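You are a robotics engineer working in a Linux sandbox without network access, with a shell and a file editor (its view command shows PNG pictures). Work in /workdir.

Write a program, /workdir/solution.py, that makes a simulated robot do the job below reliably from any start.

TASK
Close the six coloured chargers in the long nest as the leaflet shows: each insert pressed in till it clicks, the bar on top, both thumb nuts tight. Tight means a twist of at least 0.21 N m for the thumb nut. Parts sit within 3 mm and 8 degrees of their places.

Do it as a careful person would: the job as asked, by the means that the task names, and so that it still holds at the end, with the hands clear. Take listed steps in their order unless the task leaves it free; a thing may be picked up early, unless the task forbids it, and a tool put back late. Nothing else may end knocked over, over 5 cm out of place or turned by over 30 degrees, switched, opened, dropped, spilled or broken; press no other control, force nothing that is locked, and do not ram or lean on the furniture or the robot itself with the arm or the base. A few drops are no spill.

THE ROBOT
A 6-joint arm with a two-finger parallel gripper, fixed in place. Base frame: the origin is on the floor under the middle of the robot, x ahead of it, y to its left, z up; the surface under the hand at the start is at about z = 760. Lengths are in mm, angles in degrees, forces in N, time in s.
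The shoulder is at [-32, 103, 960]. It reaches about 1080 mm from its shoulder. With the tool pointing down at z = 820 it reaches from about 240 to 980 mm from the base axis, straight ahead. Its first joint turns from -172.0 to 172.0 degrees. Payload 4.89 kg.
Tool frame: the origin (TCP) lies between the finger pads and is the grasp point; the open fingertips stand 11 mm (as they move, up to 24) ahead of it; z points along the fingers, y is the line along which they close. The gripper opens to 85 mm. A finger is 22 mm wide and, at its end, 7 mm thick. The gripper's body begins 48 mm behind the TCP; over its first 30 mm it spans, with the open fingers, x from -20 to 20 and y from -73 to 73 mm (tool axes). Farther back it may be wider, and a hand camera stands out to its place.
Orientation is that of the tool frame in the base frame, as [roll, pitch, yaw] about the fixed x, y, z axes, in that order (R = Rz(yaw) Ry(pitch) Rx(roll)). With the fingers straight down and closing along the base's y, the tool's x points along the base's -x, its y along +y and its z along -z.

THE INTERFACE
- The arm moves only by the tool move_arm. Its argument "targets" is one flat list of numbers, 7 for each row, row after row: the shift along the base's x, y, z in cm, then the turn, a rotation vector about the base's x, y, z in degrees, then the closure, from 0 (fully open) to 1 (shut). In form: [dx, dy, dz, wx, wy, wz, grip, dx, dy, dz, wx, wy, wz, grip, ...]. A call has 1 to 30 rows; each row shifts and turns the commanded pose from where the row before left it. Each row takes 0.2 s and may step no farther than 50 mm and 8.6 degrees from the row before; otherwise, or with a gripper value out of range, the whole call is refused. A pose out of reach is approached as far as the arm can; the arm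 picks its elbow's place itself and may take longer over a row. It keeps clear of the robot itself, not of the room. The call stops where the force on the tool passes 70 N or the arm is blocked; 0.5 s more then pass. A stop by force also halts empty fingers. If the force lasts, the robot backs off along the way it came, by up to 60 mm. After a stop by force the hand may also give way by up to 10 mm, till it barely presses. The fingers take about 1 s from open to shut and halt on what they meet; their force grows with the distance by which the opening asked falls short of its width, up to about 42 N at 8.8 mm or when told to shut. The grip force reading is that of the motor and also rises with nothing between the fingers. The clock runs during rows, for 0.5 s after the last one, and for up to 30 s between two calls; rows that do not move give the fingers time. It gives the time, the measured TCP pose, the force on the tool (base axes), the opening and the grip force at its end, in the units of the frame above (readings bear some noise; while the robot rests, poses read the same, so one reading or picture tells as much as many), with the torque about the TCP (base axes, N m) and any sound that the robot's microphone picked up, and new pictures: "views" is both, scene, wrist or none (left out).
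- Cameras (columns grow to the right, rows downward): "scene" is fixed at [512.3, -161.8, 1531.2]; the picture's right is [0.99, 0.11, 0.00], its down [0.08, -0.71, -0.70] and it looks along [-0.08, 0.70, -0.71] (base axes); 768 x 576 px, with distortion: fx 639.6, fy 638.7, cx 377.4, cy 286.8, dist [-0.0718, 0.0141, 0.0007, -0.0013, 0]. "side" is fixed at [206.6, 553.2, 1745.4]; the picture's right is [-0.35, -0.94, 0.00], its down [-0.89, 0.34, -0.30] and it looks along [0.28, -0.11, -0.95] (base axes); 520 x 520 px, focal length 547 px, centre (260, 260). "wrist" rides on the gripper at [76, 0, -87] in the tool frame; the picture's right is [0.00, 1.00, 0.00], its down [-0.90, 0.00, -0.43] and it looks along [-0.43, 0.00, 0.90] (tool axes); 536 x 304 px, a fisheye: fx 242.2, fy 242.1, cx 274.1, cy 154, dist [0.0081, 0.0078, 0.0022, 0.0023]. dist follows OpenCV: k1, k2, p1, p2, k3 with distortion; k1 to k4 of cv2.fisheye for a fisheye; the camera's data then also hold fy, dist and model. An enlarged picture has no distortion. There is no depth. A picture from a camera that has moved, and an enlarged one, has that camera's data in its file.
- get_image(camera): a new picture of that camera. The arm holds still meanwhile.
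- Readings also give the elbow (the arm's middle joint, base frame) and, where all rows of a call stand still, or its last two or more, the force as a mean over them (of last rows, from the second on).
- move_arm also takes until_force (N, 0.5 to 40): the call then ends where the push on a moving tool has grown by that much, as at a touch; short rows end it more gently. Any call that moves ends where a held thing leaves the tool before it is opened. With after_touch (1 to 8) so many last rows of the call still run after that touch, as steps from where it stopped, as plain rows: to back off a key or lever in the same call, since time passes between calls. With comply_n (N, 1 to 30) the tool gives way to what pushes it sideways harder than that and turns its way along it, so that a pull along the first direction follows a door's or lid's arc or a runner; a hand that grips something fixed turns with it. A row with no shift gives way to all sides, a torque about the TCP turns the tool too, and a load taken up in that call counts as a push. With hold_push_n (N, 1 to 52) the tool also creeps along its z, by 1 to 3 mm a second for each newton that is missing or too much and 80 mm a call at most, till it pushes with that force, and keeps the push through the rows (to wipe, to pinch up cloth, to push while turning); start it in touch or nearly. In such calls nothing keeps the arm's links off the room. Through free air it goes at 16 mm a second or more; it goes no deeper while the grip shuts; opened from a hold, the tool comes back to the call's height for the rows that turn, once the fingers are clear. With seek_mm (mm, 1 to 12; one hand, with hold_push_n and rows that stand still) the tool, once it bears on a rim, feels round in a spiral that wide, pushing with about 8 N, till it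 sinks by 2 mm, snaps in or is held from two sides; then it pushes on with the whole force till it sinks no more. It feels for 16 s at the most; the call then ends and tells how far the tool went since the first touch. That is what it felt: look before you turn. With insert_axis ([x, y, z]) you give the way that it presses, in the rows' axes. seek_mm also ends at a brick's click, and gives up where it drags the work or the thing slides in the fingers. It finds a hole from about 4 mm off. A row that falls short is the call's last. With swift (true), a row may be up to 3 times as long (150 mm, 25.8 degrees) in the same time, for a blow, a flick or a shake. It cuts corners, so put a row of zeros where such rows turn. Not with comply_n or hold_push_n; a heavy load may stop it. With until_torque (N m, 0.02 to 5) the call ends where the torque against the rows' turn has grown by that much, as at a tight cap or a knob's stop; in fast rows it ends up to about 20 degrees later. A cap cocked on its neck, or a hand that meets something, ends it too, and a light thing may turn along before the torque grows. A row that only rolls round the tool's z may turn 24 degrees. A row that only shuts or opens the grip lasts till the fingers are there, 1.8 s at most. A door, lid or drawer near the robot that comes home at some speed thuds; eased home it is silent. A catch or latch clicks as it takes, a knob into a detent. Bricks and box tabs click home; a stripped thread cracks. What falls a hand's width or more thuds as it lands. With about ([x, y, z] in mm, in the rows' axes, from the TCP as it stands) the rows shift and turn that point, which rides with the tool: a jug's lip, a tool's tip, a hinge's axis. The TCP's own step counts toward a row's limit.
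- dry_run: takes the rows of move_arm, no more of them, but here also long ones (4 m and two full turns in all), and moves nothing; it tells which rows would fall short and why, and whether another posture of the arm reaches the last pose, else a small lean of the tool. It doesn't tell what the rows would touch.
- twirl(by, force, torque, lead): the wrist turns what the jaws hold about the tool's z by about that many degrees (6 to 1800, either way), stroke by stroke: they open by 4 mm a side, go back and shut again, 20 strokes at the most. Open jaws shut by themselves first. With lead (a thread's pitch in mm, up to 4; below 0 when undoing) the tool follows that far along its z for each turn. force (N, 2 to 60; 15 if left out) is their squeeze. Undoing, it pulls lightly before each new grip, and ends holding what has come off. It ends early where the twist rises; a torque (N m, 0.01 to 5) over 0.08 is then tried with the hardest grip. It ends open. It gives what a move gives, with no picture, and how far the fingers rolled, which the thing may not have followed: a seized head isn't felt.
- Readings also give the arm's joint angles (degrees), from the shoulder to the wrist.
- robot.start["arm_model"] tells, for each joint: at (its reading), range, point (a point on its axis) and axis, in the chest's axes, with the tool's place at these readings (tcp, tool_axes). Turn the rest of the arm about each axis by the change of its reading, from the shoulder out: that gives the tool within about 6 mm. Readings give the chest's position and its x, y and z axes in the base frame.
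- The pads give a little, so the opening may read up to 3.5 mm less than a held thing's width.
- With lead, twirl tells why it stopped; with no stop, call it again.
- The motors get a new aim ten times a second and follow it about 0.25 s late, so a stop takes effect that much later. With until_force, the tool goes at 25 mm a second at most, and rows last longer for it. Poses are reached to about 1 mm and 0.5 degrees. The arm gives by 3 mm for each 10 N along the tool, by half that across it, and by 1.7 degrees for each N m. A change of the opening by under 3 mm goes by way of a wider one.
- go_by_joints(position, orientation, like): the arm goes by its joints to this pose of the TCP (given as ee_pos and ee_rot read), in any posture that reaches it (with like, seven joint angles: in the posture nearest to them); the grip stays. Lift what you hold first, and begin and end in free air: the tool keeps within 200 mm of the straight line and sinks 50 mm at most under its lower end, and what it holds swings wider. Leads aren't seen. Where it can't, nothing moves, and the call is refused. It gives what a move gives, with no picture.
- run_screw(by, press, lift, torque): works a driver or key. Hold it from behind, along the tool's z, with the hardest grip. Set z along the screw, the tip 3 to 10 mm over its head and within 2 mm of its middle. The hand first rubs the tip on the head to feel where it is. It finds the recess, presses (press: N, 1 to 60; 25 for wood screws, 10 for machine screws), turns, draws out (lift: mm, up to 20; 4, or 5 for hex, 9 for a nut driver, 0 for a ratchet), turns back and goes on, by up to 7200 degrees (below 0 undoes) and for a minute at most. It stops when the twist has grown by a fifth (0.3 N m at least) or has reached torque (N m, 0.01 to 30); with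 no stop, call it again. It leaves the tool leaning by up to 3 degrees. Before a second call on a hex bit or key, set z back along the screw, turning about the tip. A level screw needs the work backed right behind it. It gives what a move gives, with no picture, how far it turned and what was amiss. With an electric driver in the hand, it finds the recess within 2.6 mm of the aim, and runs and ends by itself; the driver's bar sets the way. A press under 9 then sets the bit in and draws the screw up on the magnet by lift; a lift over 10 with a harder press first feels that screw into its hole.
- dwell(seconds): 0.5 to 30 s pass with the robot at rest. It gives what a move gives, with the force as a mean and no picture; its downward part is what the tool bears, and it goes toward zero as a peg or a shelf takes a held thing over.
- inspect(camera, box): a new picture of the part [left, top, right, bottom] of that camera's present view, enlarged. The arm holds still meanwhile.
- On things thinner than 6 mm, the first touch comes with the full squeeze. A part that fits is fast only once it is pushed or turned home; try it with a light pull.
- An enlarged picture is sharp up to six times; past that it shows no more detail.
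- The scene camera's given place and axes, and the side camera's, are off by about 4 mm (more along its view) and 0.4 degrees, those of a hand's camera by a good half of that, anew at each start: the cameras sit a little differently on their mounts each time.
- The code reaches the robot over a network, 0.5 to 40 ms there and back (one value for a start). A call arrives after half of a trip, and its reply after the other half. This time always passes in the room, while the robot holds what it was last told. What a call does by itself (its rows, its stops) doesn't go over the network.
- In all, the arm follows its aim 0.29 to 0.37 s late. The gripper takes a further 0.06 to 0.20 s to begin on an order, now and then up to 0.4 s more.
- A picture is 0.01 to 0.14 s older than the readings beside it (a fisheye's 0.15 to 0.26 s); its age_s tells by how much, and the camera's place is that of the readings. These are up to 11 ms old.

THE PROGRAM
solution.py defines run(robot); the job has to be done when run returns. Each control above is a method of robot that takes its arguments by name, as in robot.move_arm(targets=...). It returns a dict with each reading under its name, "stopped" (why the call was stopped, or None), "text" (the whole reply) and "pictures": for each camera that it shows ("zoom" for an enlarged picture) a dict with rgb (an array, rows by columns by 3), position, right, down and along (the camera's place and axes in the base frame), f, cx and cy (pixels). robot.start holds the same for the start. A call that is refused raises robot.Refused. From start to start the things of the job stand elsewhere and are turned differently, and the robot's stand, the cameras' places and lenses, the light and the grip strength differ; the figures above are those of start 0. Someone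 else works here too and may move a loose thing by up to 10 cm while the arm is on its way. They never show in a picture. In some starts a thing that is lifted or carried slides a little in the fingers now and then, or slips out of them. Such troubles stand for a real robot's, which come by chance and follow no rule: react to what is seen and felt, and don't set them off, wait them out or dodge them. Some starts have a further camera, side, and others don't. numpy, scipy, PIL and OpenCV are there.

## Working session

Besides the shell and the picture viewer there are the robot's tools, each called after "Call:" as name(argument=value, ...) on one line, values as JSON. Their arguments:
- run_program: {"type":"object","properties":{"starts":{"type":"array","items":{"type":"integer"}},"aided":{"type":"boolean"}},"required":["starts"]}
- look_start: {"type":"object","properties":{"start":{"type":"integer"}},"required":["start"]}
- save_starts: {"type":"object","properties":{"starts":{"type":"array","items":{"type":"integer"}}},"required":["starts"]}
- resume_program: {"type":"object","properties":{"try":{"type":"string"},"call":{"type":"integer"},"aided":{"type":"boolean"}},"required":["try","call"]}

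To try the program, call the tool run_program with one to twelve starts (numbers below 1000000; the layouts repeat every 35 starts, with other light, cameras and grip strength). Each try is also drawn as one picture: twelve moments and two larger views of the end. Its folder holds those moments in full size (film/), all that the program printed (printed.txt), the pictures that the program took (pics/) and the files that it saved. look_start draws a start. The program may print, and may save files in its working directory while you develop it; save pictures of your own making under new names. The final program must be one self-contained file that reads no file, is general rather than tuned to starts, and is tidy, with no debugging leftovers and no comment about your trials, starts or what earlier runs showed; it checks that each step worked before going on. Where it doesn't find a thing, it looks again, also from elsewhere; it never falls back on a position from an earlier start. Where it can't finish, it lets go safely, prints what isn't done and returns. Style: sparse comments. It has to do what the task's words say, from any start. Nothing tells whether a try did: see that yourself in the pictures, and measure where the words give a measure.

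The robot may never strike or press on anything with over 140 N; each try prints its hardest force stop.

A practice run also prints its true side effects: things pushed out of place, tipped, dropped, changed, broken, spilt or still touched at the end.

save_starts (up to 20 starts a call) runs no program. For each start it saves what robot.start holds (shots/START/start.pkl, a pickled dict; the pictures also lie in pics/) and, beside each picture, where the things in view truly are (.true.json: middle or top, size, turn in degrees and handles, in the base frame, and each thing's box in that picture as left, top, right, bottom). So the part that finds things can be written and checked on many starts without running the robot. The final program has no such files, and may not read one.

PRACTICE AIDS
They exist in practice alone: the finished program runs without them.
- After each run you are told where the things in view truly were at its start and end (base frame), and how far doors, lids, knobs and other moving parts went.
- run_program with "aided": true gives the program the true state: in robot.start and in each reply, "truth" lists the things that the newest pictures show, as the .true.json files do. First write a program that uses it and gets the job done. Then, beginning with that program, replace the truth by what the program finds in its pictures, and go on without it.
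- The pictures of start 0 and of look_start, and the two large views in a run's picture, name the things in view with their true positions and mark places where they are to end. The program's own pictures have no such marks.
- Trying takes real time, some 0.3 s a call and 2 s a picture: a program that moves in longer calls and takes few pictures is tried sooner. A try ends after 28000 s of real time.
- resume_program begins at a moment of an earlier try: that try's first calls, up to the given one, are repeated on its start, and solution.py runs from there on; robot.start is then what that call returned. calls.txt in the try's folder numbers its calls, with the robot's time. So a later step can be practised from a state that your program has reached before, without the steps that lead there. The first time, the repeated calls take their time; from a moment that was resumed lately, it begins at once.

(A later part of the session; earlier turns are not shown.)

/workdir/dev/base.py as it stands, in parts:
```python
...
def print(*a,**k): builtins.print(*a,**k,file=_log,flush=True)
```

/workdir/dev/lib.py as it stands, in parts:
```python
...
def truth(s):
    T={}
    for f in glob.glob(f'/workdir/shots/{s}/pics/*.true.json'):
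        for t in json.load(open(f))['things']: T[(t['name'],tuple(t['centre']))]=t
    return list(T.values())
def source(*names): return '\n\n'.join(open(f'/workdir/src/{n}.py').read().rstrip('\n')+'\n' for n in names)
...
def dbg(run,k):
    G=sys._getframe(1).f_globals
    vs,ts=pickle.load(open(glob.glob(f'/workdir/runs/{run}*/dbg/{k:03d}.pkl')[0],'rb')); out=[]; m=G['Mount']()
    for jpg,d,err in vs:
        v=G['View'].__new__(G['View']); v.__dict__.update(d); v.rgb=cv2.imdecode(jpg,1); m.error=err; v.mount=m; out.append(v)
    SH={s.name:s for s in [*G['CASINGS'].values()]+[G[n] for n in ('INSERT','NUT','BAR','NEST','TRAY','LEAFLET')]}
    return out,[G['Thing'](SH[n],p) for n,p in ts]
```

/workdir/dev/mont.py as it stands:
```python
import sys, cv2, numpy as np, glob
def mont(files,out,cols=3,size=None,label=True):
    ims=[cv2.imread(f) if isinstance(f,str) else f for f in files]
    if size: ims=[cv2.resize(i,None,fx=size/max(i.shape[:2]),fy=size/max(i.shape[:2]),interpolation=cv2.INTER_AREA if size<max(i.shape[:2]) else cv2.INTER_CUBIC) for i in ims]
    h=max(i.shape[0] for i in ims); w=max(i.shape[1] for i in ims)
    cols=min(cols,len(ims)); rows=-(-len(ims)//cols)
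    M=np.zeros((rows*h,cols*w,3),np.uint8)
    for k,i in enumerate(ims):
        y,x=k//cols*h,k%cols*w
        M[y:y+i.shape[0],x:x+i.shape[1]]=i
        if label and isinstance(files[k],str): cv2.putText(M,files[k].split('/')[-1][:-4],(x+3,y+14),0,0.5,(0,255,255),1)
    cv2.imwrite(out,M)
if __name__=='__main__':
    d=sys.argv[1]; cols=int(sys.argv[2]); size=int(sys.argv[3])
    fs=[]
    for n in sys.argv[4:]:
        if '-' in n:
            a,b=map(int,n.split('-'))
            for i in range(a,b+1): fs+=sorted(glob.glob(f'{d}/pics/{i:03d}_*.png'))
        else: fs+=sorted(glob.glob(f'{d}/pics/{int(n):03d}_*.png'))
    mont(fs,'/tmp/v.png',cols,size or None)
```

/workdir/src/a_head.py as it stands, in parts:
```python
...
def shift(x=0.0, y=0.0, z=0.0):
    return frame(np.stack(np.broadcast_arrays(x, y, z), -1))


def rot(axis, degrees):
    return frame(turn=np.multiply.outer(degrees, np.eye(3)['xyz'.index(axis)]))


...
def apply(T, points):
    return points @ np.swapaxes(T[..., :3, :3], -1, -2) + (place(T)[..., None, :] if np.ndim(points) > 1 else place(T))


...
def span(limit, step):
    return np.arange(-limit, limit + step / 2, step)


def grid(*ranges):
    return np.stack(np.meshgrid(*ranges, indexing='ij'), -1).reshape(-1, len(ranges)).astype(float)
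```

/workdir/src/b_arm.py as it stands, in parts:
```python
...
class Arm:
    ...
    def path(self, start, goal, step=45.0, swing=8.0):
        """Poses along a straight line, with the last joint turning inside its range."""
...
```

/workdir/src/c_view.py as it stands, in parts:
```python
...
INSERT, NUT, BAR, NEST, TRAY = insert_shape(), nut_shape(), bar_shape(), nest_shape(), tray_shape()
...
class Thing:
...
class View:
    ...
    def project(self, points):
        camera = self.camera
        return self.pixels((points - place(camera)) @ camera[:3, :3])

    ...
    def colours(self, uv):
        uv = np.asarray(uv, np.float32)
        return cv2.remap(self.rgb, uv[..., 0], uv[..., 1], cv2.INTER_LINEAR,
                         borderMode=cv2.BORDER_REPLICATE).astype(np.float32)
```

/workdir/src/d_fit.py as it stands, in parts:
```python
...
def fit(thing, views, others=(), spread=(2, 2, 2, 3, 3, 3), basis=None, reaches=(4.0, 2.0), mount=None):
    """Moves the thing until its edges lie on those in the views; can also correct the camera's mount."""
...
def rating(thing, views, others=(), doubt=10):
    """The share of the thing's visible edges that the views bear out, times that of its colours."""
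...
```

```bash
cd /workdir && cat src/i_job.py
```

```text
# ---------------------------------------------------------------- the job

SEARCH = [(0, 0), (0, 0), (2, 0), (-2, 0), (4, 0), (-4, 0), (0, 1.5), (0, -1.5)]
TWIST, PITCH, NUT_RUN = 0.3, 1.25, 8.0


class Seat:
    """A place in the nest, and the heights over it at which a part enters, is surely in, and may be let go."""

    def __init__(self, name, shape, x, z, heights):
        self.name, self.shape, self.x, self.z = name, shape, x, z
        self.entry, self.begun, self.allowance = heights


STEPS = [[Seat(f'{colour} casing {k + 1}', CASINGS[colour], POCKETS[k], 24, (33, 10, 3.5)) for k, colour in enumerate(ORDER)],
         [Seat(f'insert {k + 1}', INSERT, x, 27, (37, 25, 21)) for k, x in enumerate(POCKETS)],
         [Seat('bar', BAR, 0, 40, (24, 21, 3.5))],
         [Seat(f'thumb nut {k + 1}', NUT, x, 56, (13, 0, 15)) for k, x in enumerate((-STUD, STUD))]]


class Job(Cell):
    def __init__(self, robot):
        super().__init__(robot)
        self.failures = []

    def failed(self, part):
        """The sides by which the part could not be taken where it is; None for a look that did not bear it out."""
        return [sides for spot, sides in self.failures if norm(spot - part.middle) < 12]

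    def open_seats(self):
        return [seat for step in STEPS for seat in step if seat not in self.fitted]

    def targets(self, seat):
        """The poses in which a part is right in its seat."""
        pose = self.nest.pose @ shift(seat.x, 0, seat.z)
        if seat.shape is INSERT:
            casing = self.fitted[STEPS[0][STEPS[1].index(seat)]].pose
            skew = (heading(axis(casing, 'x')) - heading(axis(pose, 'x'))) % 180
            return [flat(*place(casing)[:2], pose[2, 3], heading(axis(pose, 'x')) + skew)]
        turns = {BAR: (0, 180), NUT: range(0, 360, 60)}.get(seat.shape, (90, -90))
        return [pose @ rot('z', turn) for turn in turns]

    def sits(self, part, seat):
        error = inv(self.targets(seat)[0]) @ part.pose
        skew = 0 if part.shape is NUT else (heading(axis(error, 'x')) + 90) % 180 - 90
        return (norm(place(error)[:2]) < 3.5 and -4 < error[2, 3] < seat.allowance
                and angle(axis(error, 'z'), UP) < 9 and abs(skew) < 9)

    def pick(self, part, grasp, views):
        """Takes the part after a last look at it, and lifts it clear."""
        arm, others = self.arm, self.things(part)
        self.failures.append((part.middle, grasp.sides))
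        arm.ask(grasp.opening)
        self.travel(arm.eased(backed_off(grasp.pose, HOVER)), rest=2)
        view = self.zoom(part.middle, 80 if part.shape is BAR else 36)
        before = part.pose
        fit(part, views + [view], others, (1, 1, 1, 1, 1, 1), reaches=(2.5, 1.3))
        note('last look', rating(part, [view], others), place(part.pose) - place(before), views=[view], things=[part])
        if rating(part, [view], others) < 0.2:
            raise Trouble(f'the {part.shape.name} is no longer there')
        goal = frame(apply(part.pose, grasp.sides.contact) - apply(before, grasp.sides.contact)) @ grasp.pose
        if arm.feel(arm.eased(backed_off(goal, HOVER - 9)), 5) or arm.feel(goal, 5, 4):
            if arm.pose[2, 3] > goal[2, 3] + 2.5:
                raise Trouble(f'the fingers met something above the {part.shape.name}')
            arm.move(raised(arm.aim, 0.6))
        arm.grip(0)
        if abs(arm.opening - grasp.sides.width) > (2.5 if grasp.sides.exact else 4.5):
            arm.grip(grasp.opening)
            raise Trouble(f'the {part.shape.name} was not gripped')
        self.failures.pop()
        self.loose.remove(part)
        self.held = Thing(part.shape, grasp.held(part, arm.pose))
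        note('gripped', place(arm.pose) - place(goal), arm.opening)
        stopped = arm.move(arm.eased(backed_off(arm.aim, HOVER)), step=14)
        if stopped:
            raise Trouble(stopped)

    def check_grip(self, grasp):
        if abs(self.arm.opening - grasp.sides.width) > 4.5:
            raise Trouble(f'the {self.held.shape.name} has slipped')

    def measure_hold(self, grasp):
        """Corrects the part's pose in the hand from a picture, as it may have slid."""
        self.check_grip(grasp)
        tool, shape = self.arm.pose, self.held.shape
        view = self.zoom(apply(tool @ self.held.pose, shape.middle / 2), 70 if shape is BAR else 38)
        seen = seen_in_hand(Thing(shape, tool @ self.held.pose), grasp.sides, tool, view)
        note('hold', rating(seen, [view]), apply(inv(tool), apply(seen.pose, grasp.sides.contact)) - apply(self.held.pose, grasp.sides.contact), turn_of(inv(tool) @ seen.pose @ inv(self.held.pose)), views=[view], things=[seen])
        self.held.pose = inv(tool) @ seen.pose

    def let_go(self, opening):
        self.arm.grip(opening)
        self.held = None
        self.arm.move(self.arm.eased(backed_off(self.arm.aim, 40)), step=20)

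    def put(self, grasp, seat, target):
        """Lowers the held part into its seat, trying beside it where it catches."""
        arm, above = self.arm, seat.entry + 11
        self.travel(raised(target @ inv(self.held.pose), above), rest=2)
        for along, across in SEARCH:
            self.measure_hold(grasp)
            if seat.shape is NUT:
                target = frame(place(target)) @ rot('z', heading(axis(arm.pose @ self.held.pose, 'x')))
            closing = axis(arm.pose, 'y')
            goal = frame(along * np.cross(closing, UP) + across * closing) @ target @ inv(self.held.pose)
            if not np.isfinite(grasp.sides.landing(goal[None], self.relief(), arm, seat.allowance + 3)[0]):
                raise Trouble(f'the {seat.shape.name} has turned in the fingers')
            arm.move(raised(goal, above))
            arm.feel(raised(goal, seat.entry + 2), 3, 2)
            for force in (3, 8):
                arm.feel(raised(goal, -3), force)
                height = (arm.pose @ self.held.pose)[2, 3] - target[2, 3]
                note('lowered', (along, across), force, height, (place(arm.pose) - place(goal))[:2])
                if not seat.allowance < height < seat.begun:
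                    break
            self.check_grip(grasp)
            if height < seat.allowance and (seat.shape is not NUT or self.on_stud()):
                return self.let_go(grasp.sides.width + RELEASE)
            arm.move(raised(goal, above), step=15, rest=2)
        raise Trouble(f'the {seat.name} does not go in')

    def on_stud(self):
        """Feels round with the nut until the stud holds it from the sides."""
        felt = self.arm.send([self.arm.aim] * 2, hold_push_n=5, seek_mm=5, insert_axis=[0, 0, -1])
        self.arm.reset_aim()
        note('seek', felt)
        return 'two sides' in (felt or '')

    def parking_places(self, part, relief):
        """Poses, in the part's present attitude, on clear ground between the fixtures; roomiest first."""
        tray, front = self.tray.pose, apply(inv(self.tray.pose), self.nest.corners)[:, 1].min()
        lowest = np.r_[part.middle[:2], part.corners[:, 2].min()]
        if part.shape is BAR:
            spots = apply(tray, grid([0], span(60, 6), [0]))
            skew = (heading(axis(tray, 'x')) - heading(axis(part.pose, 'x')) + 90) % 180 - 90
            poses = frame(spots) @ rot('z', skew) @ frame(-lowest) @ part.pose
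            outline = apply(poses, grid(span(160, 8), span(13, 13), [0]))
            return poses[relief.under(outline, 8).max(1) < TRAY_HEIGHT + 3]
        spots = apply(tray, grid(span(270, 10), np.arange(front - 20, -100, 10), [0]))
        spots[:, 2] = self.bench
        room = sum(relief.under(spots, margin) == 0 for margin in (45, 55, 70, 90))
        order = np.argsort(0.002 * norm(spots - part.middle) - room)
        spots = spots[order][room[order] > 0][:120:20]
        poses = [frame(spot) @ rot('z', heading(self.arm.base - spot) - heading(axis(part.pose, 'z')) + turn)
                 @ frame(-lowest) @ part.pose for spot in spots for turn in (35, -35, 75, -75)]
        return np.reshape(poses, (-1, 4, 4))

    def set_down(self, pose):
        """Rests the held part at the pose, by touch, and lets go."""
        arm, shape = self.arm, self.held.shape
        goal, opening = pose @ inv(self.held.pose), self.arm.opening
        self.travel(arm.eased(raised(goal, 25)))
        if not arm.feel(raised(goal, -12), 3):
            raise Trouble('there is no ground to set the part on')
        part = Thing(shape, arm.pose @ self.held.pose)
        self.let_go(opening + 10)
        self.loose.append(part)

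    def park(self, part, places, views, relief):
        """Moves a part that can't go straight to its seat to where it can be taken better."""
        grasp = any_grasp(part, relief, self.arm, self.failed(part))
        for pose in self.parking_places(part, relief) if grasp else []:
            tool = raised(pose @ inv(part.pose) @ grasp.pose, 1)[None]
            if (self.arm.reaches(tool)[0] and np.isfinite(near_hand(relief, self.arm, tool)[0])
                    and direct_grasp(Thing(part.shape, pose), places, relief, self.arm)):
                note('park', SIDES[part.shape].index(grasp.sides), grasp.cost, grasp.lean, grasp.opening, place(pose))
                self.pick(part, grasp, views)
                self.held.pose = inv(grasp.pose) @ part.pose
                self.set_down(pose)
                return True
        return False

    def fingertips_at(self, point, opening):
        """The tool straight down with its fingertips at the point, closing along the nest."""
        poses = flat(*point, heading(axis(self.nest.pose, 'x')) + np.array([90, -90])) @ TOOL_DOWN
        return poses[np.abs(self.arm.posture(poses)[1]).argmin()] @ shift(z=-tip_ahead(opening))

    def press(self, seat):
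        arm = self.arm
        goal = self.fingertips_at(place(self.targets(seat)[0]), 0)
        arm.ask(0)
        self.travel(raised(goal, 24), rest=3)
        for force in (15, 25, 36):
            arm.feel(raised(goal, -16), force)
            height = arm.pose[2, 3] - goal[2, 3]
            note('pressed', force, height, arm.sounds)
            arm.move(raised(goal, 30))
            if height < -4:
                break
            if height < 3 and (force > 30 or any('snap' in sound or 'click' in sound for sound in arm.sounds)):
                return
        raise Trouble(f'the {seat.name} does not click in')

    def tighten(self, seat, height):
        """Runs the nut down until the twist is reached; `height` is that of the nut over its seat."""
        arm = self.arm
        goal = self.fingertips_at(place(self.targets(seat)[0]) + (height - 8.5) * UP, 30)
        arm.ask(44)
        self.travel(raised(goal, 20))
        if arm.feel(raised(goal, 12), 6) or arm.feel(goal, 6):
            raise Trouble(f'the fingers met the {seat.name}')
        for _ in range(5):
            reply = arm.read(self.robot.twirl(by=1500, force=15, torque=TWIST, lead=PITCH))
            arm.reset_aim()
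            arm.ask(max(arm.opening, 44))
            note('twirl', arm.pose[2, 3] - goal[2, 3] + height, reply['text'])
            if reply['stopped']:
                break
        arm.move(raised(arm.aim, 40))
        if 'torque' not in (reply['stopped'] or ''):
            raise Trouble(f'the {seat.name} is not tight')

    def confirm(self):
        """Looks at the nest; forgets what is not in its seat."""
        views = self.looks((apply(self.nest.pose, 25 * UP), 165, 300))
        fit(self.nest, views, self.things(), (1, 1, 0, 0, 0, 0.3))
        missing = []
        for seat, thing in self.fitted.items():
            if not any(self.fitted[other].pose[2, 3] > thing.pose[2, 3] + 1 and covers(self.fitted[other], thing.middle)
                       and other.shape is not NUT for other in self.fitted):
                fit(thing, views, self.things(), (1.5, 1.5, 0, 0, 0, 0 if thing.shape is NUT else 2), reaches=(4, 2))
                thing.score = rating(thing, views, self.things())
                if thing.score < 0.3 or not self.sits(thing, seat):
                    missing.append(seat)
        note('confirm', rating(self.nest, views, self.things()),
             [(s.name, round(t.score, 2), place(inv(self.nest.pose @ shift(s.x, 0, s.z)) @ t.pose)) for s, t in self.fitted.items()],
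             views=views, things=[self.nest, *self.fitted.values()])
        for seat in missing:
            del self.fitted[seat]
        if missing:
            raise Trouble(f'the {missing[0].name} is not in its seat')

    def finish(self, seat, pose, height):
        if seat.shape is INSERT:
            self.press(seat)
        elif seat.shape is NUT:
            self.tighten(seat, height)
        self.fitted[seat] = Thing(seat.shape, pose)
        self.confirm()

    def advance(self, seats):
        """Brings one part into one of the seats, or nearer to it."""
        parts = [part for part in self.loose if any(seat.shape is part.shape for seat in seats)]
        parts.sort(key=lambda part: len(self.failed(part)) - part.score)
        stuck = []
        for part in parts:
            likely = part.score > 0.55 and not self.failed(part)
            views = self.study(part)
            if not views:
                self.loose.remove(part)
                self.failures.append((part.middle, None))
                if likely:
                    raise Trouble(f'the {part.shape.name} is not where it was seen')
                continue
            choices = [(seat, target) for seat in seats if seat.shape is part.shape for target in self.targets(seat)]
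            for seat, target in sorted(choices, key=lambda choice: norm(turn_of(inv(choice[1]) @ part.pose))):
                if self.sits(part, seat):
                    self.loose.remove(part)
                    return self.finish(seat, target, part.pose[2, 3] - target[2, 3])
            choices = [(seat, target) for seat, target in choices
                       if all(other is part or other.score <= SURE or norm(other.middle - place(target)) > 32
                              for other in self.loose)]
            if self.bring(part, choices, views, self.relief(part)):
                return None
            stuck.append((part, choices, views))
        for part, choices, views in stuck:
            if self.bring(part, choices, views, self.walled(Relief(self.ground.origin)).plus(self.things(part))):
                return None
        raise Trouble(f'no {seats[0].shape.name} was found that can be taken')

    def bring(self, part, choices, views, relief):
        places = [target for _, target in choices]
        plan = direct_grasp(part, places, relief, self.arm, self.failed(part))
        if not plan:
            return self.park(part, places, views, relief)
        grasp, (seat, target) = plan[0], choices[plan[1]]
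        note('direct', seat.name, SIDES[part.shape].index(grasp.sides), grasp.cost, angle(axis(grasp.pose, 'z'), -UP), grasp.lean, grasp.opening)
        self.arm.sounds.clear()
        self.pick(part, grasp, views)
        self.put(grasp, seat, target)
        self.finish(seat, target, NUT_RUN)
        return True

    def check_nuts(self):
        """Tries the nuts once more, as each may have eased the other."""
        for seat in STEPS[-1]:
            self.finish(seat, self.fitted.pop(seat).pose, 0)

    def free_hand(self):
        """Rises, and sets down whatever is still in the fingers."""
        arm = self.arm
        arm.move(arm.eased(backed_off(arm.aim, 30)), step=15)
        if self.held and arm.opening > 4:
            part = Thing(self.held.shape, arm.pose @ self.held.pose)
            for pose in self.parking_places(part, self.relief()):
                if arm.reaches(pose @ inv(self.held.pose)):
                    return self.set_down(pose)
        self.held = None
        return arm.move(arm.eased(raised(arm.aim, max(0.0, self.bench + 190 - arm.aim[2, 3]))))

    def run(self):
        self.measure_nest(self.find_fixtures())
        troubles, progress, lost = 0, 0, True
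        for _ in range(90):
            seats = next(filter(None, ([seat for seat in step if seat not in self.fitted] for step in STEPS)), None)
            if troubles > 7:
                break
            try:
                if lost:
                    if troubles:
                        self.free_hand()
                    self.survey({seat.shape for seat in self.open_seats()}, wide=troubles > 1)
                    lost = False
                if not seats:
                    return self.check_nuts()
                self.advance(seats)
                if len(self.fitted) > progress:
                    troubles, progress = 0, len(self.fitted)
            except Trouble as trouble:
                print('Looking again:', trouble)
                note('TROUBLE', trouble)
                troubles, lost = troubles + 1, True


def run(robot):
    job = Job(robot)
    try:
        job.run()
    except Trouble as trouble:
        print('Stopped:', trouble)
    job.free_hand()
    left = [seat.name for seat in job.open_seats()]
    print('Not done: ' + ', '.join(left) if left else 'Done: six chargers closed and clamped.')
```

```bash
cd /workdir && cat dev/note.py dev/lib.py dev/ev.sh dev/show.py; ls dev runs | head -100; cat /tmp/m1.py; ls runs/022_start18 runs/022_start18/pics | head -60
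```

```text
import os, pickle, time
np.set_printoptions(suppress=True, linewidth=200, precision=2, legacy='1.25')
_log = open('log.txt', 'w'); _n = [0, 0.0, 0]; os.makedirs('dbg', exist_ok=True)
_truth = []
def note(*a, reply=None, aim=None, views=None, things=(), truth=0):
    if truth != 0:
        _truth[:] = truth or []; return
    if reply is not None:
        _n[1] = reply['time']; _n[2] += 1
        print('      . t=%.1f' % reply['time'], reply['ee_pos'], reply['ee_rot'], 'err', None if aim is None else np.array(reply['ee_pos']) - place(aim), 'F', reply['contact_force'], 'w', reply['width'], (reply.get('stopped') or '')[:110], reply.get('heard', ''), file=_log, flush=True)
        return
    tag = ''
    if views:
        _n[0] += 1; tag = '[%03d]' % _n[0]; ims = []
        for view in views:
            img = view.rgb[..., ::-1].copy()
            for t in things:
                if t is None: continue
                p = apply(t.pose, t.shape.contours(apply(inv(t.pose), place(view.camera)))[0]); p = p[view.shows(p)]
                for u in view.project(p): cv2.circle(img, tuple(np.rint(u * 8).astype(int)), 8, (255, 0, 255), -1, cv2.LINE_AA, 3)
            ims.append(cv2.resize(img, (536, 536)) if img.shape[:2] != (536, 536) else img)
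        while len(ims) > 3 and len(ims) % 3: ims.append(0 * ims[0])
        cv2.imwrite('dbg/%03d_%s.jpg' % (_n[0], a[0].replace(' ', '_')), np.vstack([np.hstack(ims[k:k + 3]) for k in range(0, len(ims), 3)]))
        pickle.dump(([(cv2.imencode('.jpg', v.rgb, [1, 97])[1], {k: x for k, x in v.__dict__.items() if k not in ('rgb', 'mount')}, v.mount.error) for v in views], [(t.shape.name, t.pose) for t in things if t]), open('dbg/%03d.pkl' % _n[0], 'wb'))
    if len(things) == 1 and _truth and things[0]:
        t = min(_truth, key=lambda t: norm(things[0].middle - t['centre']))
        a += ('| truth', t['name'], things[0].middle - t['centre'], 'yaw', t['yaw'], 'tilt', t['tilt'])
    print('t=%.0f cpu=%.0f' % (_n[1], time.process_time()), tag, *[round(float(x), 2) if isinstance(x, (float, np.floating)) else x for x in a], file=_log, flush=True)
import sys, json, glob, pickle, numpy as np, cv2
sys.path.insert(0,'/workdir/dev')
from mont import mont
np.set_printoptions(suppress=True,linewidth=170,precision=2)
def load_pic(png):
    d=json.load(open(png[:-4]+'.json')); d['rgb']=cv2.imread(png)[...,::-1].copy()
    for k in ('position','right','down','along'): d[k]=np.array(d[k],float)
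    return d
def truth(s):
    T={}
    for f in glob.glob(f'/workdir/shots/{s}/pics/*.true.json'):
        for t in json.load(open(f))['things']: T[(t['name'],tuple(t['centre']))]=t
    return list(T.values())
def source(*names): return '\n\n'.join(open(f'/workdir/src/{n}.py').read().rstrip('\n')+'\n' for n in names)
def data(run):
    s,C,T,out=pickle.load(open(f'/workdir/runs/{run}/data.pkl','rb'))
    for o in out: o[2]['rgb']=cv2.imdecode(o[2]['rgb'],1)
    return s,C,T,out
def overlay(thing,view,others=(),img=None,col=(255,0,255),k=1):
    import builtins
    G=sys._getframe(1).f_globals
    img=cv2.resize(view.rgb[...,::-1],None,fx=k,fy=k,interpolation=cv2.INTER_CUBIC) if img is None else img
    p=thing.shape.contours(G['apply'](G['inv'](thing.pose),G['place'](view.camera)))[0]
    p=G['apply'](thing.pose,p); p=p[view.shows(p,G['neighbours'](thing,others))]
    for u in view.project(p): cv2.circle(img,tuple(np.rint(((u+.5)*k-.5)*8).astype(int)),9,col,-1,cv2.LINE_AA,3)
    return img
def dbg(run,k):
    G=sys._getframe(1).f_globals
    vs,ts=pickle.load(open(glob.glob(f'/workdir/runs/{run}*/dbg/{k:03d}.pkl')[0],'rb')); out=[]; m=G['Mount']()
    for jpg,d,err in vs:
        v=G['View'].__new__(G['View']); v.__dict__.update(d); v.rgb=cv2.imdecode(jpg,1); m.error=err; v.mount=m; out.append(v)
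    SH={s.name:s for s in [*G['CASINGS'].values()]+[G[n] for n in ('INSERT','NUT','BAR','NEST','TRAY','LEAFLET')]}
    return out,[G['Thing'](SH[n],p) for n,p in ts]
#!/bin/bash
# ev.sh run_start from to [arm]
f=$(ls -d /workdir/runs/${1%_*}_start${1#*_})/log.txt
awk -v a=${2:-0} -v b=${3:-1e9} -v arm=${4:-0} '{ if (match($0,/t=[0-9.]+/)) t=substr($0,RSTART+2,RLENGTH-2)+0; if (t>=a && t<=b && (arm || $0 !~ /^      \./) && $0 ~ /t=/) print }' $f | sed -e 's/stopped in row [0-9]*: the force on the tool changed.*/TOUCH/' -e 's/array//g' -e 's/  */ /g' -e 's/ cpu=[0-9]*//' -e 's/power insert/ins/' | awk -v w=${W:-190} '{ if ($0 ~ / confirm /) print substr($0,1,30); else print substr($0,1,w) }'
import sys; sys.path.insert(0,'/workdir/dev')
from lib import *
ims=[]; size=int(sys.argv[1]); cols=int(sys.argv[2])
for a in sys.argv[3:]:
    r,ks=a.split(':'); r=r.replace('_','_start')
    for k in ks.split(','):
        im=cv2.imread(glob.glob(f'/workdir/runs/{r}/dbg/{int(k):03d}_*.jpg')[0])
        for y in range(0,im.shape[0],536):
            for x in range(0,im.shape[1],536):
                t=cv2.resize(im[y:y+536,x:x+536],(size,size),interpolation=cv2.INTER_AREA)
                if t.max()>10: cv2.putText(t,a.split(':')[0]+':'+k,(3,14),0,.5,(0,255,255),1); ims.append(t)
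mont(ims,'/tmp/m.jpg',cols)
dev:
base.py
build.py
devhead.py
e1.py
e10.py
e11.py
e12.py
e13.py
e2.py
e3.py
e4.py
e5.py
e6.py
e7.py
e8.py
e9.py
ev.sh
layouts.pkl
lib.py
mont.py
note.py
plan.py
show.py
vis0.py

runs:
002_start0
003_start0
004_start0
005_start0
006_start0
007_start1
007_start2
007_start3
007_start4
008_start0
009_start0
010_start0
011_start0
012_start0
013_start0
015_start1
015_start12
015_start13
015_start15
015_start18
015_start2
015_start4
015_start5
015_start6
015_start8
016_start0
017_start0
018_start0
019_start0
020_start0
020_start1
020_start3
020_start5
021_start0
022_start0
022_start15
022_start18
022_start5
022_start7
import sys,re,time; sys.path.insert(0,'/workdir/dev')
from lib import *
def note(*a,**k): pass
exec(source('a_head','b_arm','c_view','d_fit','e_find','f_space','g_grasp'))
for r in ['020_start0','020_start1','020_start3','020_start5','022_start0','022_start5','022_start7','022_start15','022_start18']:
    L=open(f'/workdir/runs/{r}/log.txt').read()
    k=int(re.search(r'\[(\d+)\] nest ',L)[1]); vs,ts=dbg(r,k); nest=ts[0]
    print(r,'mount',place(vs[0].mount.error),turn_of(vs[0].mount.error),'nest',place(nest.pose),'r %.2f'%rating(nest,vs))
    print('   heading of picture down',[round(heading(axis(v.camera,'y'))) for v in vs],'dir',[unit(place(v.camera)-place(nest.pose))[:2] for v in vs], [round(rating(nest,[v]),2) for v in vs])
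    ys=[float(m.split()[1]) for m in re.findall(r'\] hold \S+ (?:\d+ )?\[(.*?)\]',L)]; print('   hold y',np.round(ys[:12],2))
    ll=[np.array(m.split(),float) for m in re.findall(r'last look \S+ \[(.*?)\]',L)]; print('   last look',norm(np.array(ll)) if ll else '')
runs/022_start18:
calls.txt
dbg
film
film.png
log.txt
pics
printed.txt
solution.py

runs/022_start18/pics:
000_scene.json
000_scene.png
000_side.json
000_side.png
000_wrist.json
000_wrist.png
003_zoom.json
003_zoom.png
005_zoom.json
005_zoom.png
008_zoom.json
008_zoom.png
010_zoom.json
010_zoom.png
013_zoom.json
013_zoom.png
015_zoom.json
015_zoom.png
018_zoom.json
018_zoom.png
020_zoom.json
020_zoom.png
023_zoom.json
023_zoom.png
025_zoom.json
025_zoom.png
028_zoom.json
028_zoom.png
031_zoom.json
031_zoom.png
033_zoom.json
033_zoom.png
038_zoom.json
038_zoom.png
040_zoom.json
040_zoom.png
042_zoom.json
042_zoom.png
045_zoom.json
045_zoom.png
047_zoom.json
047_zoom.png
050_zoom.json
050_zoom.png
053_zoom.json
053_zoom.png
055_zoom.json
055_zoom.png
060_zoom.json
```

View /workdir/start0/pics/000_scene.png

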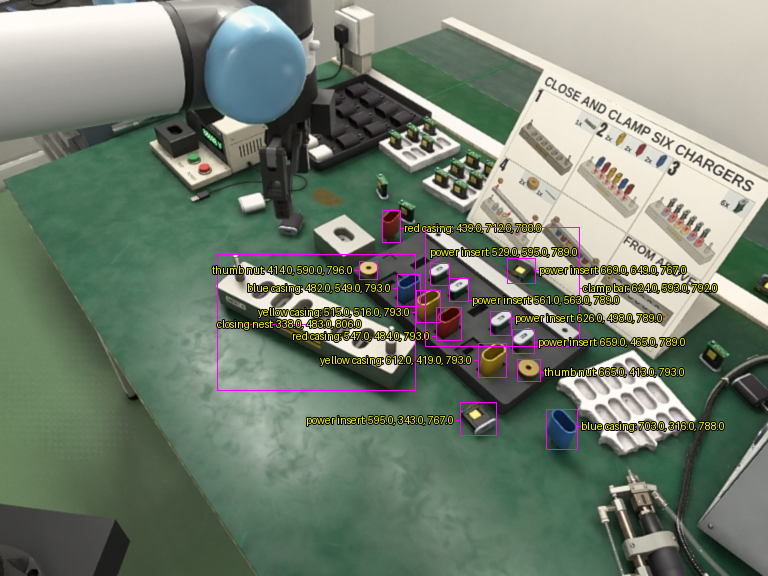

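```bash
cd /workdir && W=200 dev/ev.sh 022_18 0 60; python3 dev/show.py 450 3 022_18:1,2,3,4; grep -h "fixtures" runs/02[02]*/log.txt | cut -c1-80
```

```text
t=5 [001] fixtures 0.36 0.91
t=17 [002] nest [642.44 416.94 801.16] 0.97 [0.0, 1.0] [ 1.59 -1.13 -5.29] | truth closing nest [ -0.55 0.94 -25.34] yaw -40.0 tilt 0
t=33 [003] survey [('thumb nut', 0.8, ([-110., -33., 5.])), ('thumb nut', 0.4, ([162., -73., 6.])), ('thumb nut', 0.36, ([ 27., -74., 7.])), ('thumb nut', 0.3, ([189., 69., -20.])), ('thumb nut', 0.26
t=47 [004] study bar 0.97 [800.36 629.33 790.24] 0.19 | truth clamp bar [-0.64 0.33 -1.76] yaw -45.0 tilt 0
t=47 TROUBLE no bar was found that can be taken
t=4 cpu=3 [001] fixtures 0.42 0.93
t=5 cpu=4 [001] fixtures 0.47 0.93
t=5 cpu=3 [001] fixtures 0.5 0.93
t=4 cpu=3 [001] fixtures 0.49 0.93
t=4 cpu=2 [001] fixtures 0.43 0.93
t=4 cpu=2 [001] fixtures 0.42 0.93
t=5 cpu=2 [001] fixtures 0.36 0.91
t=4 cpu=2 [001] fixtures 0.49 0.92
t=6 cpu=2 [001] fixtures 0.43 0.93
```

View /tmp/m.jpg

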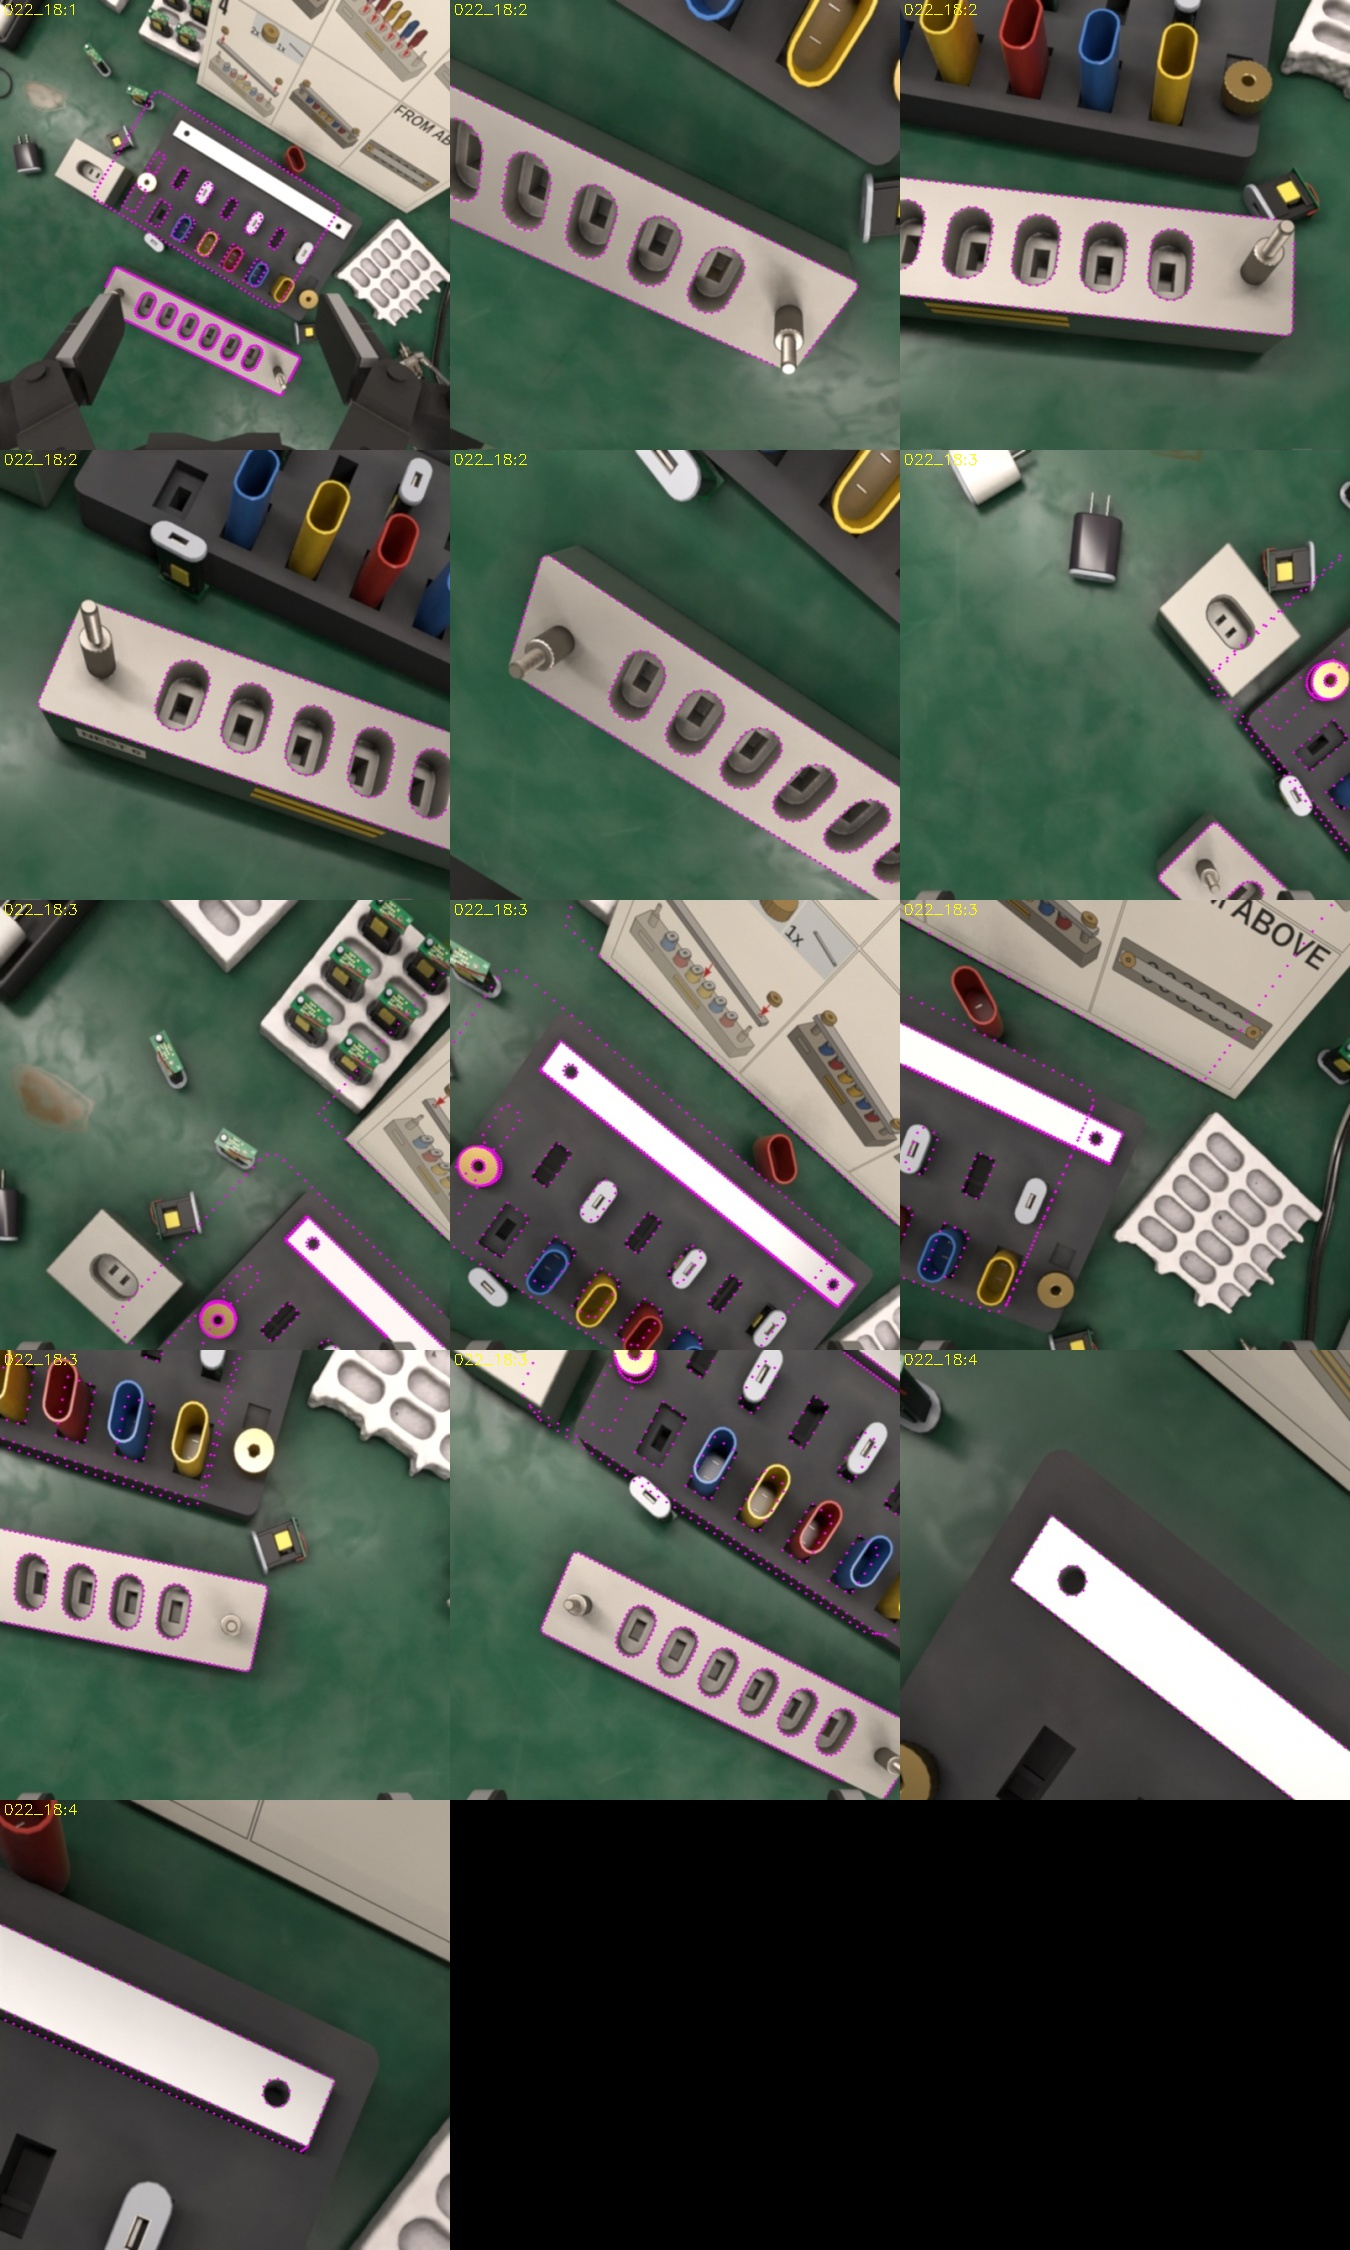

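```bash
cd /workdir && cat > /tmp/t1.py <<'E'
import sys,re,time; sys.path.insert(0,'/workdir/dev')
from lib import *
def note(*a,**k): pass
exec(source('a_head','b_arm','c_view','d_fit','e_find','f_space','g_grasp'))
for r in ['020_start0','020_start1','020_start3','020_start5','022_start0','022_start5','022_start7','022_start15','022_start18']:
    vs,ts=dbg(r,1); tray=ts[0]
    out=[]
    for d in (-92,-46,0,46,92):
        t=fit(Thing(TRAY,tray.pose@shift(d)),vs,(),(6,6,0,0,0,1.5),reaches=(14,7))
        out.append(round(rating(t,vs),2))
    print(r,out)
    for d in (180,):
        t=fit(Thing(TRAY,tray.pose@rot('z',d)),vs,(),(6,6,0,0,0,1.5),reaches=(14,7)); print('  flip',round(rating(t,vs),2))
E
python3 /tmp/t1.py; ls runs/015_start1 | head; cat dev/e8.py | head -40; python3 - <<'E'
import sys; sys.path.insert(0,'/workdir/dev')
from lib import *
print([ (t['name'],t['centre'],t['yaw']) for t in truth(18)])
E
```

```text
020_start0 [np.float64(0.27), np.float64(0.33), np.float64(0.42), np.float64(0.28), np.float64(0.24)]
  flip 0.28
020_start1 [np.float64(0.3), np.float64(0.36), np.float64(0.46), np.float64(0.38), np.float64(0.26)]
  flip 0.33
020_start3 [np.float64(0.28), np.float64(0.35), np.float64(0.49), np.float64(0.39), np.float64(0.32)]
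  flip 0.34
020_start5 [np.float64(0.26), np.float64(0.34), np.float64(0.48), np.float64(0.34), np.float64(0.25)]
  flip 0.32
022_start0 [np.float64(0.27), np.float64(0.33), np.float64(0.42), np.float64(0.29), np.float64(0.24)]
  flip 0.28
022_start5 [np.float64(0.26), np.float64(0.34), np.float64(0.48), np.float64(0.34), np.float64(0.25)]
  flip 0.32
022_start7 [np.float64(0.29), np.float64(0.33), np.float64(0.43), np.float64(0.29), np.float64(0.23)]
  flip 0.28
022_start15 [np.float64(0.32), np.float64(0.36), np.float64(0.46), np.float64(0.37), np.float64(0.28)]
  flip 0.32
022_start18 [np.float64(0.27), np.float64(0.33), np.float64(0.38), np.float64(0.44), np.float64(0.33)]
  flip 0.26
calls.txt
data.pkl
film
film.png
log.txt
pics
printed.txt
solution.py
def run(robot):
    a=Arm(robot)
    N=flat(338.0,482.45,802,-25.62); up=lambda T,h:shift(z=h)@T
    def snap(X,name,half=50):
        r=cam_zoom(robot,X,half); log('   ',tr(r,name,np.array(X)))
    def hand(): robot.inspect(camera='wrist',box=[274-60,180-60,274+60,180+60])
    a.closure=.6
    def press(c):
        P=flat(*c,802+26+24,64.38)@TOOL_DOWN
        a.move(up(a.aim,40),up(P,25)); a.grip(0); a.move(up(P,-5),step=3,until_force=15); show(a,'press'); a.move(up(P,50)); snap(place(P)-[0,0,30],'insert')
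    I=flat(595,343,767.6,38)@rot('x',87)@shift(z=19.5)
    tilt=np.radians(45)
    z=np.array([0,-np.cos(tilt),-np.sin(tilt)]); x=np.array([0,np.sin(tilt),-np.cos(tilt)])
    x=-x if (I[:3,:3]@x)[2]<0 else x
    g=np.eye(4); g[:3,:3]=np.stack([x,np.cross(z,x),z],1); g[:3,3]=np.array([0,0,-1.5])-z*(23-4.7)+x*6.3
    G=I@g; corner=apply(G,np.array([-11,0,23.])); log('corner',corner,a.reaches(G),a.posture(G))
    a.move(up(a.aim,40),up(G,110)); a.grip(48); a.move(up(G,25)); a.settle(up(G,25)); a.move(up(a.aim,-25),step=5,until_force=6); show(a,'down'); log(place(G)); snap(place(I),'insert'); hand(); a.grip(0); show(a,'grip'); snap(place(I),'insert'); hand()
    a.move(up(G,110),rest=2); hand(); snap(place(I)+[0,0,110],'insert')
    c=(252.6,523.6)
    P=flat(*c,828,64.38)@g; log(a.reaches(P),a.posture(P))
    a.move(up(P,90)); a.move(up(P,45),rest=2); hand(); show(a,'over'); snap(np.r_[c,850],'insert')
    a.settle(up(P,45)); a.move(up(a.aim,-45),step=3,until_force=4); show(a,'touch'); log(place(P)); snap(np.r_[c,835],'insert'); hand()
    if a.pose[2,3]-P[2,3]<20:
        a.grip(46); a.move(up(a.aim,50)); snap(np.r_[c,830],'insert')
        press(c)
    # flipped insert in the casing that is not flipped
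    G=flat(561.6,562.9,809+24-6,45)@TOOL_DOWN
    a.move(up(G,100)); a.grip(30); a.move(G); a.settle(G); a.grip(0); a.move(up(G,80))
    c=place(N@shift(-19,0,0))[:2]
    for u,v in ((0,0),(0,1.5),(0,-1.5),(1.5,0),(-1.5,0),(1.5,1.5),(-1.5,-1.5),(1.5,-1.5),(-1.5,1.5)):
        P=flat(*c,802+26+18,64.38+180)@shift(u,v)@TOOL_DOWN
        a.move(up(P,45)); a.settle(up(P,45),.3); s=a.move(up(a.aim,-45),step=3,until_force=4); show(a,'try')
        if a.pose[2,3]<860: a.grip(24); press(c); break
[('closing nest', [643.0, 416.0, 806.0], -40.0), ('blue casing', [757.0, 486.0, 793.0], 45.0), ('red casing', [854.0, 645.0, 788.0], 99.0), ('yellow casing', [692.0, 552.0, 793.0], 45.0), ('yellow casing', [789.0, 454.0, 793.0], 45.0), ('blue casing', [659.0, 584.0, 793.0], 45.0), ('red casing', [724.0, 519.0, 793.0], 45.0), ('clamp bar', [801.0, 629.0, 792.0], -45.0), ('power insert', [586.0, 755.0, 767.0], 100.0), ('power insert', [706.0, 631.0, 789.0], 45.0), ('power insert', [609.0, 573.0, 779.0], 125.0), ('power insert', [771.0, 566.0, 789.0], 45.0), ('power insert', [818.0, 361.0, 767.0], -99.0), ('power insert', [836.0, 501.0, 789.0], 45.0), ('thumb nut', [621.0, 669.0, 793.0], -45.0), ('thumb nut', [827.0, 426.0, 796.0], -132.0)]
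```

```bash
cd /workdir && cat > /tmp/t1.py <<'E'
import sys,re,time; sys.path.insert(0,'/workdir/dev')
from lib import *
def note(*a,**k): pass
exec(source('a_head','b_arm','c_view','d_fit','e_find','f_space','g_grasp'))
for r in ['020_start0','020_start1','020_start3','020_start5','022_start7','022_start15','022_start18']:
    vs,ts=dbg(r,1); tray=ts[0]; vs2,_=dbg(r,3)
    out=[]; t0=time.time()
    for d in (-92,-46,0,46,92):
        t=fit(Thing(TRAY,tray.pose@shift(d)),vs2,(),(6,6,0,0,0,1.5),reaches=(10,5))
        out.append(round(float(rating(t,vs2)),2))
    print(r,out,time.time()-t0)
    v=vs[0]
    p=apply(tray.pose,TRAY.spots[TRAY.spots[:,5]>.5,:3]); c=v.colours(v.project(p)[None])[0]; l=np.log(c+10)
    p2=apply(tray.pose,grid(span(200,10),[-115,115],[-28])); c2=v.colours(v.project(p2)[None])[0]; l2=np.log(c2+10)
    print('   tray',np.median(c,0),np.median(l[:,1]-l[:,0]),'bench',np.median(c2,0),np.percentile(l2[:,1]-l2[:,0],[25,50,75]))
E
python3 /tmp/t1.py
```

```text
020_start0 [0.36, 0.41, 0.54, 0.36, 0.27] 0.5702672004699707
   tray [82. 85. 85.] 0.010929108 bench [53.5 86.  68. ] [0.33 0.39 0.44]
020_start1 [0.36, 0.4, 0.54, 0.36, 0.26] 0.5555212497711182
   tray [81. 81. 78.] 0.0 bench [59.5 87.5 69. ] [0.28 0.34 0.38]
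020_start3 [0.32, 0.39, 0.57, 0.42, 0.35] 0.5518412590026855
   tray [69.5 68.  71. ] -0.042380095 bench [42.  65.5 55. ] [0.3  0.34 0.37]
020_start5 [0.32, 0.38, 0.56, 0.4, 0.31] 0.5492751598358154
   tray [90. 93. 93.] 0.009950161 bench [58.  93.  75.5] [0.35 0.4  0.46]
022_start7 [0.29, 0.35, 0.5, 0.33, 0.25] 0.5222184658050537
   tray [67.  71.5 69. ] 0.02484703 bench [47.  77.5 61. ] [0.36 0.42 0.47]
022_start15 [0.32, 0.38, 0.51, 0.37, 0.3] 0.5641145706176758
   tray [74. 71. 69.] -0.029420137 bench [46. 70. 52.] [0.29 0.35 0.38]
022_start18 [0.25, 0.3, 0.37, 0.49, 0.36] 0.5196163654327393
   tray [78. 77. 75.] -0.022222996 bench [52.  78.5 61. ] [0.29 0.34 0.39]
```

```bash
cd /workdir && for r in 020_0 020_1 020_3 020_5 022_0 022_5 022_7 022_18; do echo "== $r"; W=150 dev/ev.sh $r | awk '/direct bar/{p=1} p{print} /confirm|TROUBLE/{p=0}' | grep -v "last look\|gripped\|confirm" | head -16; done
```

```text
== 020_0
t=596 direct bar 0 3.86 0.37 0.0 38.0
t=618 [058] hold 0.7 1 [ 0.01 -0.07 0.67] [0.02 0.16 0.16] | truth clamp bar [-0.25 0.24 -1.99] yaw 154.0 tilt 0
t=622 lowered (0, 0) 3 17.69 [-0.21 0.56]
t=624 lowered (0, 0) 8 -2.41 [-0.41 -0.14]
== 020_1
== 020_3
t=817 direct bar 0 16.29 0.12 0.0 38.0
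t=835 TROUBLE stopped in row 10: the held thing left the tool; the commanded pose is now the measured one
t=871 direct bar 0 0.02 0.05 0.0 38.0
t=889 TROUBLE stopped in row 10: the held thing left the tool; the commanded pose is now the measured one
t=955 direct bar 0 0.96 3.21 0.0 38.0
t=967 [085] hold 0.54 11 [ 0. 0.11 -1.59] [-0. 0.03 0.01] | truth clamp bar [ 0.2 -0.47 -0.71] yaw -44.0 tilt 1
t=972 lowered (0, 0) 3 15.24 [-0.13 -1.04]
t=974 lowered (0, 0) 8 -0.66 [0.27 0.06]
== 020_5
t=991 direct bar 0 6.3 0.17 0.0 38.0
t=1013 [080] hold 0.74 1 [-0.01 -0.08 0.17] [ 0.03 -0.12 -0.1 ] | truth clamp bar [ 0.56 -0.72 -1.83] yaw 133.0 tilt 1
t=1017 lowered (0, 0) 3 20.25 [ 0.2 -0.09]
t=1018 [081] hold 0.82 1 [-0.01 -0.07 0.39] [ 0.01 -0.05 0.06] | truth clamp bar [ 1.06 -0.7 -3.32] yaw 133.0 tilt 1
t=1024 lowered (0, 0) 3 -2.54 [ 0.16 -0.16]
== 022_0
t=54 direct bar 0 3.94 0.64 0.0 38.0
t=75 [006] hold 0.78 [-0. 0. 0.42] [-0. -0.09 0.08] | truth clamp bar [-0.42 -0.27 -2.28] yaw 154.0 tilt 0
t=79 lowered (0, 0) 3 21.28 [0.34 0.2 ]
t=80 [007] hold 0.81 [-0. -0.09 0.19] [ 0.02 -0.1 0.1 ] | truth clamp bar [-0.7 0.24 -2.07] yaw 154.0 tilt 0
t=84 lowered (0, 0) 3 20.59 [0.37 0.13]
t=87 lowered (0, 0) 8 -2.41 [-0.63 0.03]
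== 022_5
t=54 direct bar 0 6.29 0.15 0.0 38.0
t=71 [006] hold 0.65 [-0. -0.05 -0.15] [ 0.01 -0.01 0.01] | truth clamp bar [ 0.92 -0.19 -1.73] yaw 133.0 tilt 1
t=75 lowered (0, 0) 3 22.79 [-0.53 0.08]
t=77 [007] hold 0.66 [-0. -0.06 -0.19] [ 0.01 0. -0. ] | truth clamp bar [ 0.44 -0.77 -1.64] yaw 133.0 tilt 1
t=82 lowered (0, 0) 3 8.78 [-0.09 -0.08]
t=83 lowered (0, 0) 8 -1.52 [-0.09 0.02]
== 022_7
t=53 direct bar 0 41.95 5.67 -6.0 38.0
t=74 [006] hold 0.61 [-0. 0.06 -0.21] [-0.01 0.04 0.01] | truth clamp bar [ 0.31 -1.06 -2.73] yaw -47.0 tilt 6
t=79 lowered (0, 0) 3 10.07 [ 0.11 -0.33]
t=81 lowered (0, 0) 8 -1.13 [ 0.31 -0.23]
== 022_18
t=398 direct bar 0 10.1 0.34 0.0 38.0
t=414 [020] hold 0.1 [ 0. -0. 0.] [ 0. -0. -0.] | truth clamp bar [ 0.8 -0.84 -1.58] yaw 140.0 tilt 0
t=418 lowered (0, 0) 3 4.36 [ 0.28 -0.35]
t=420 lowered (0, 0) 8 -2.34 [ 0.48 -0.25]
```

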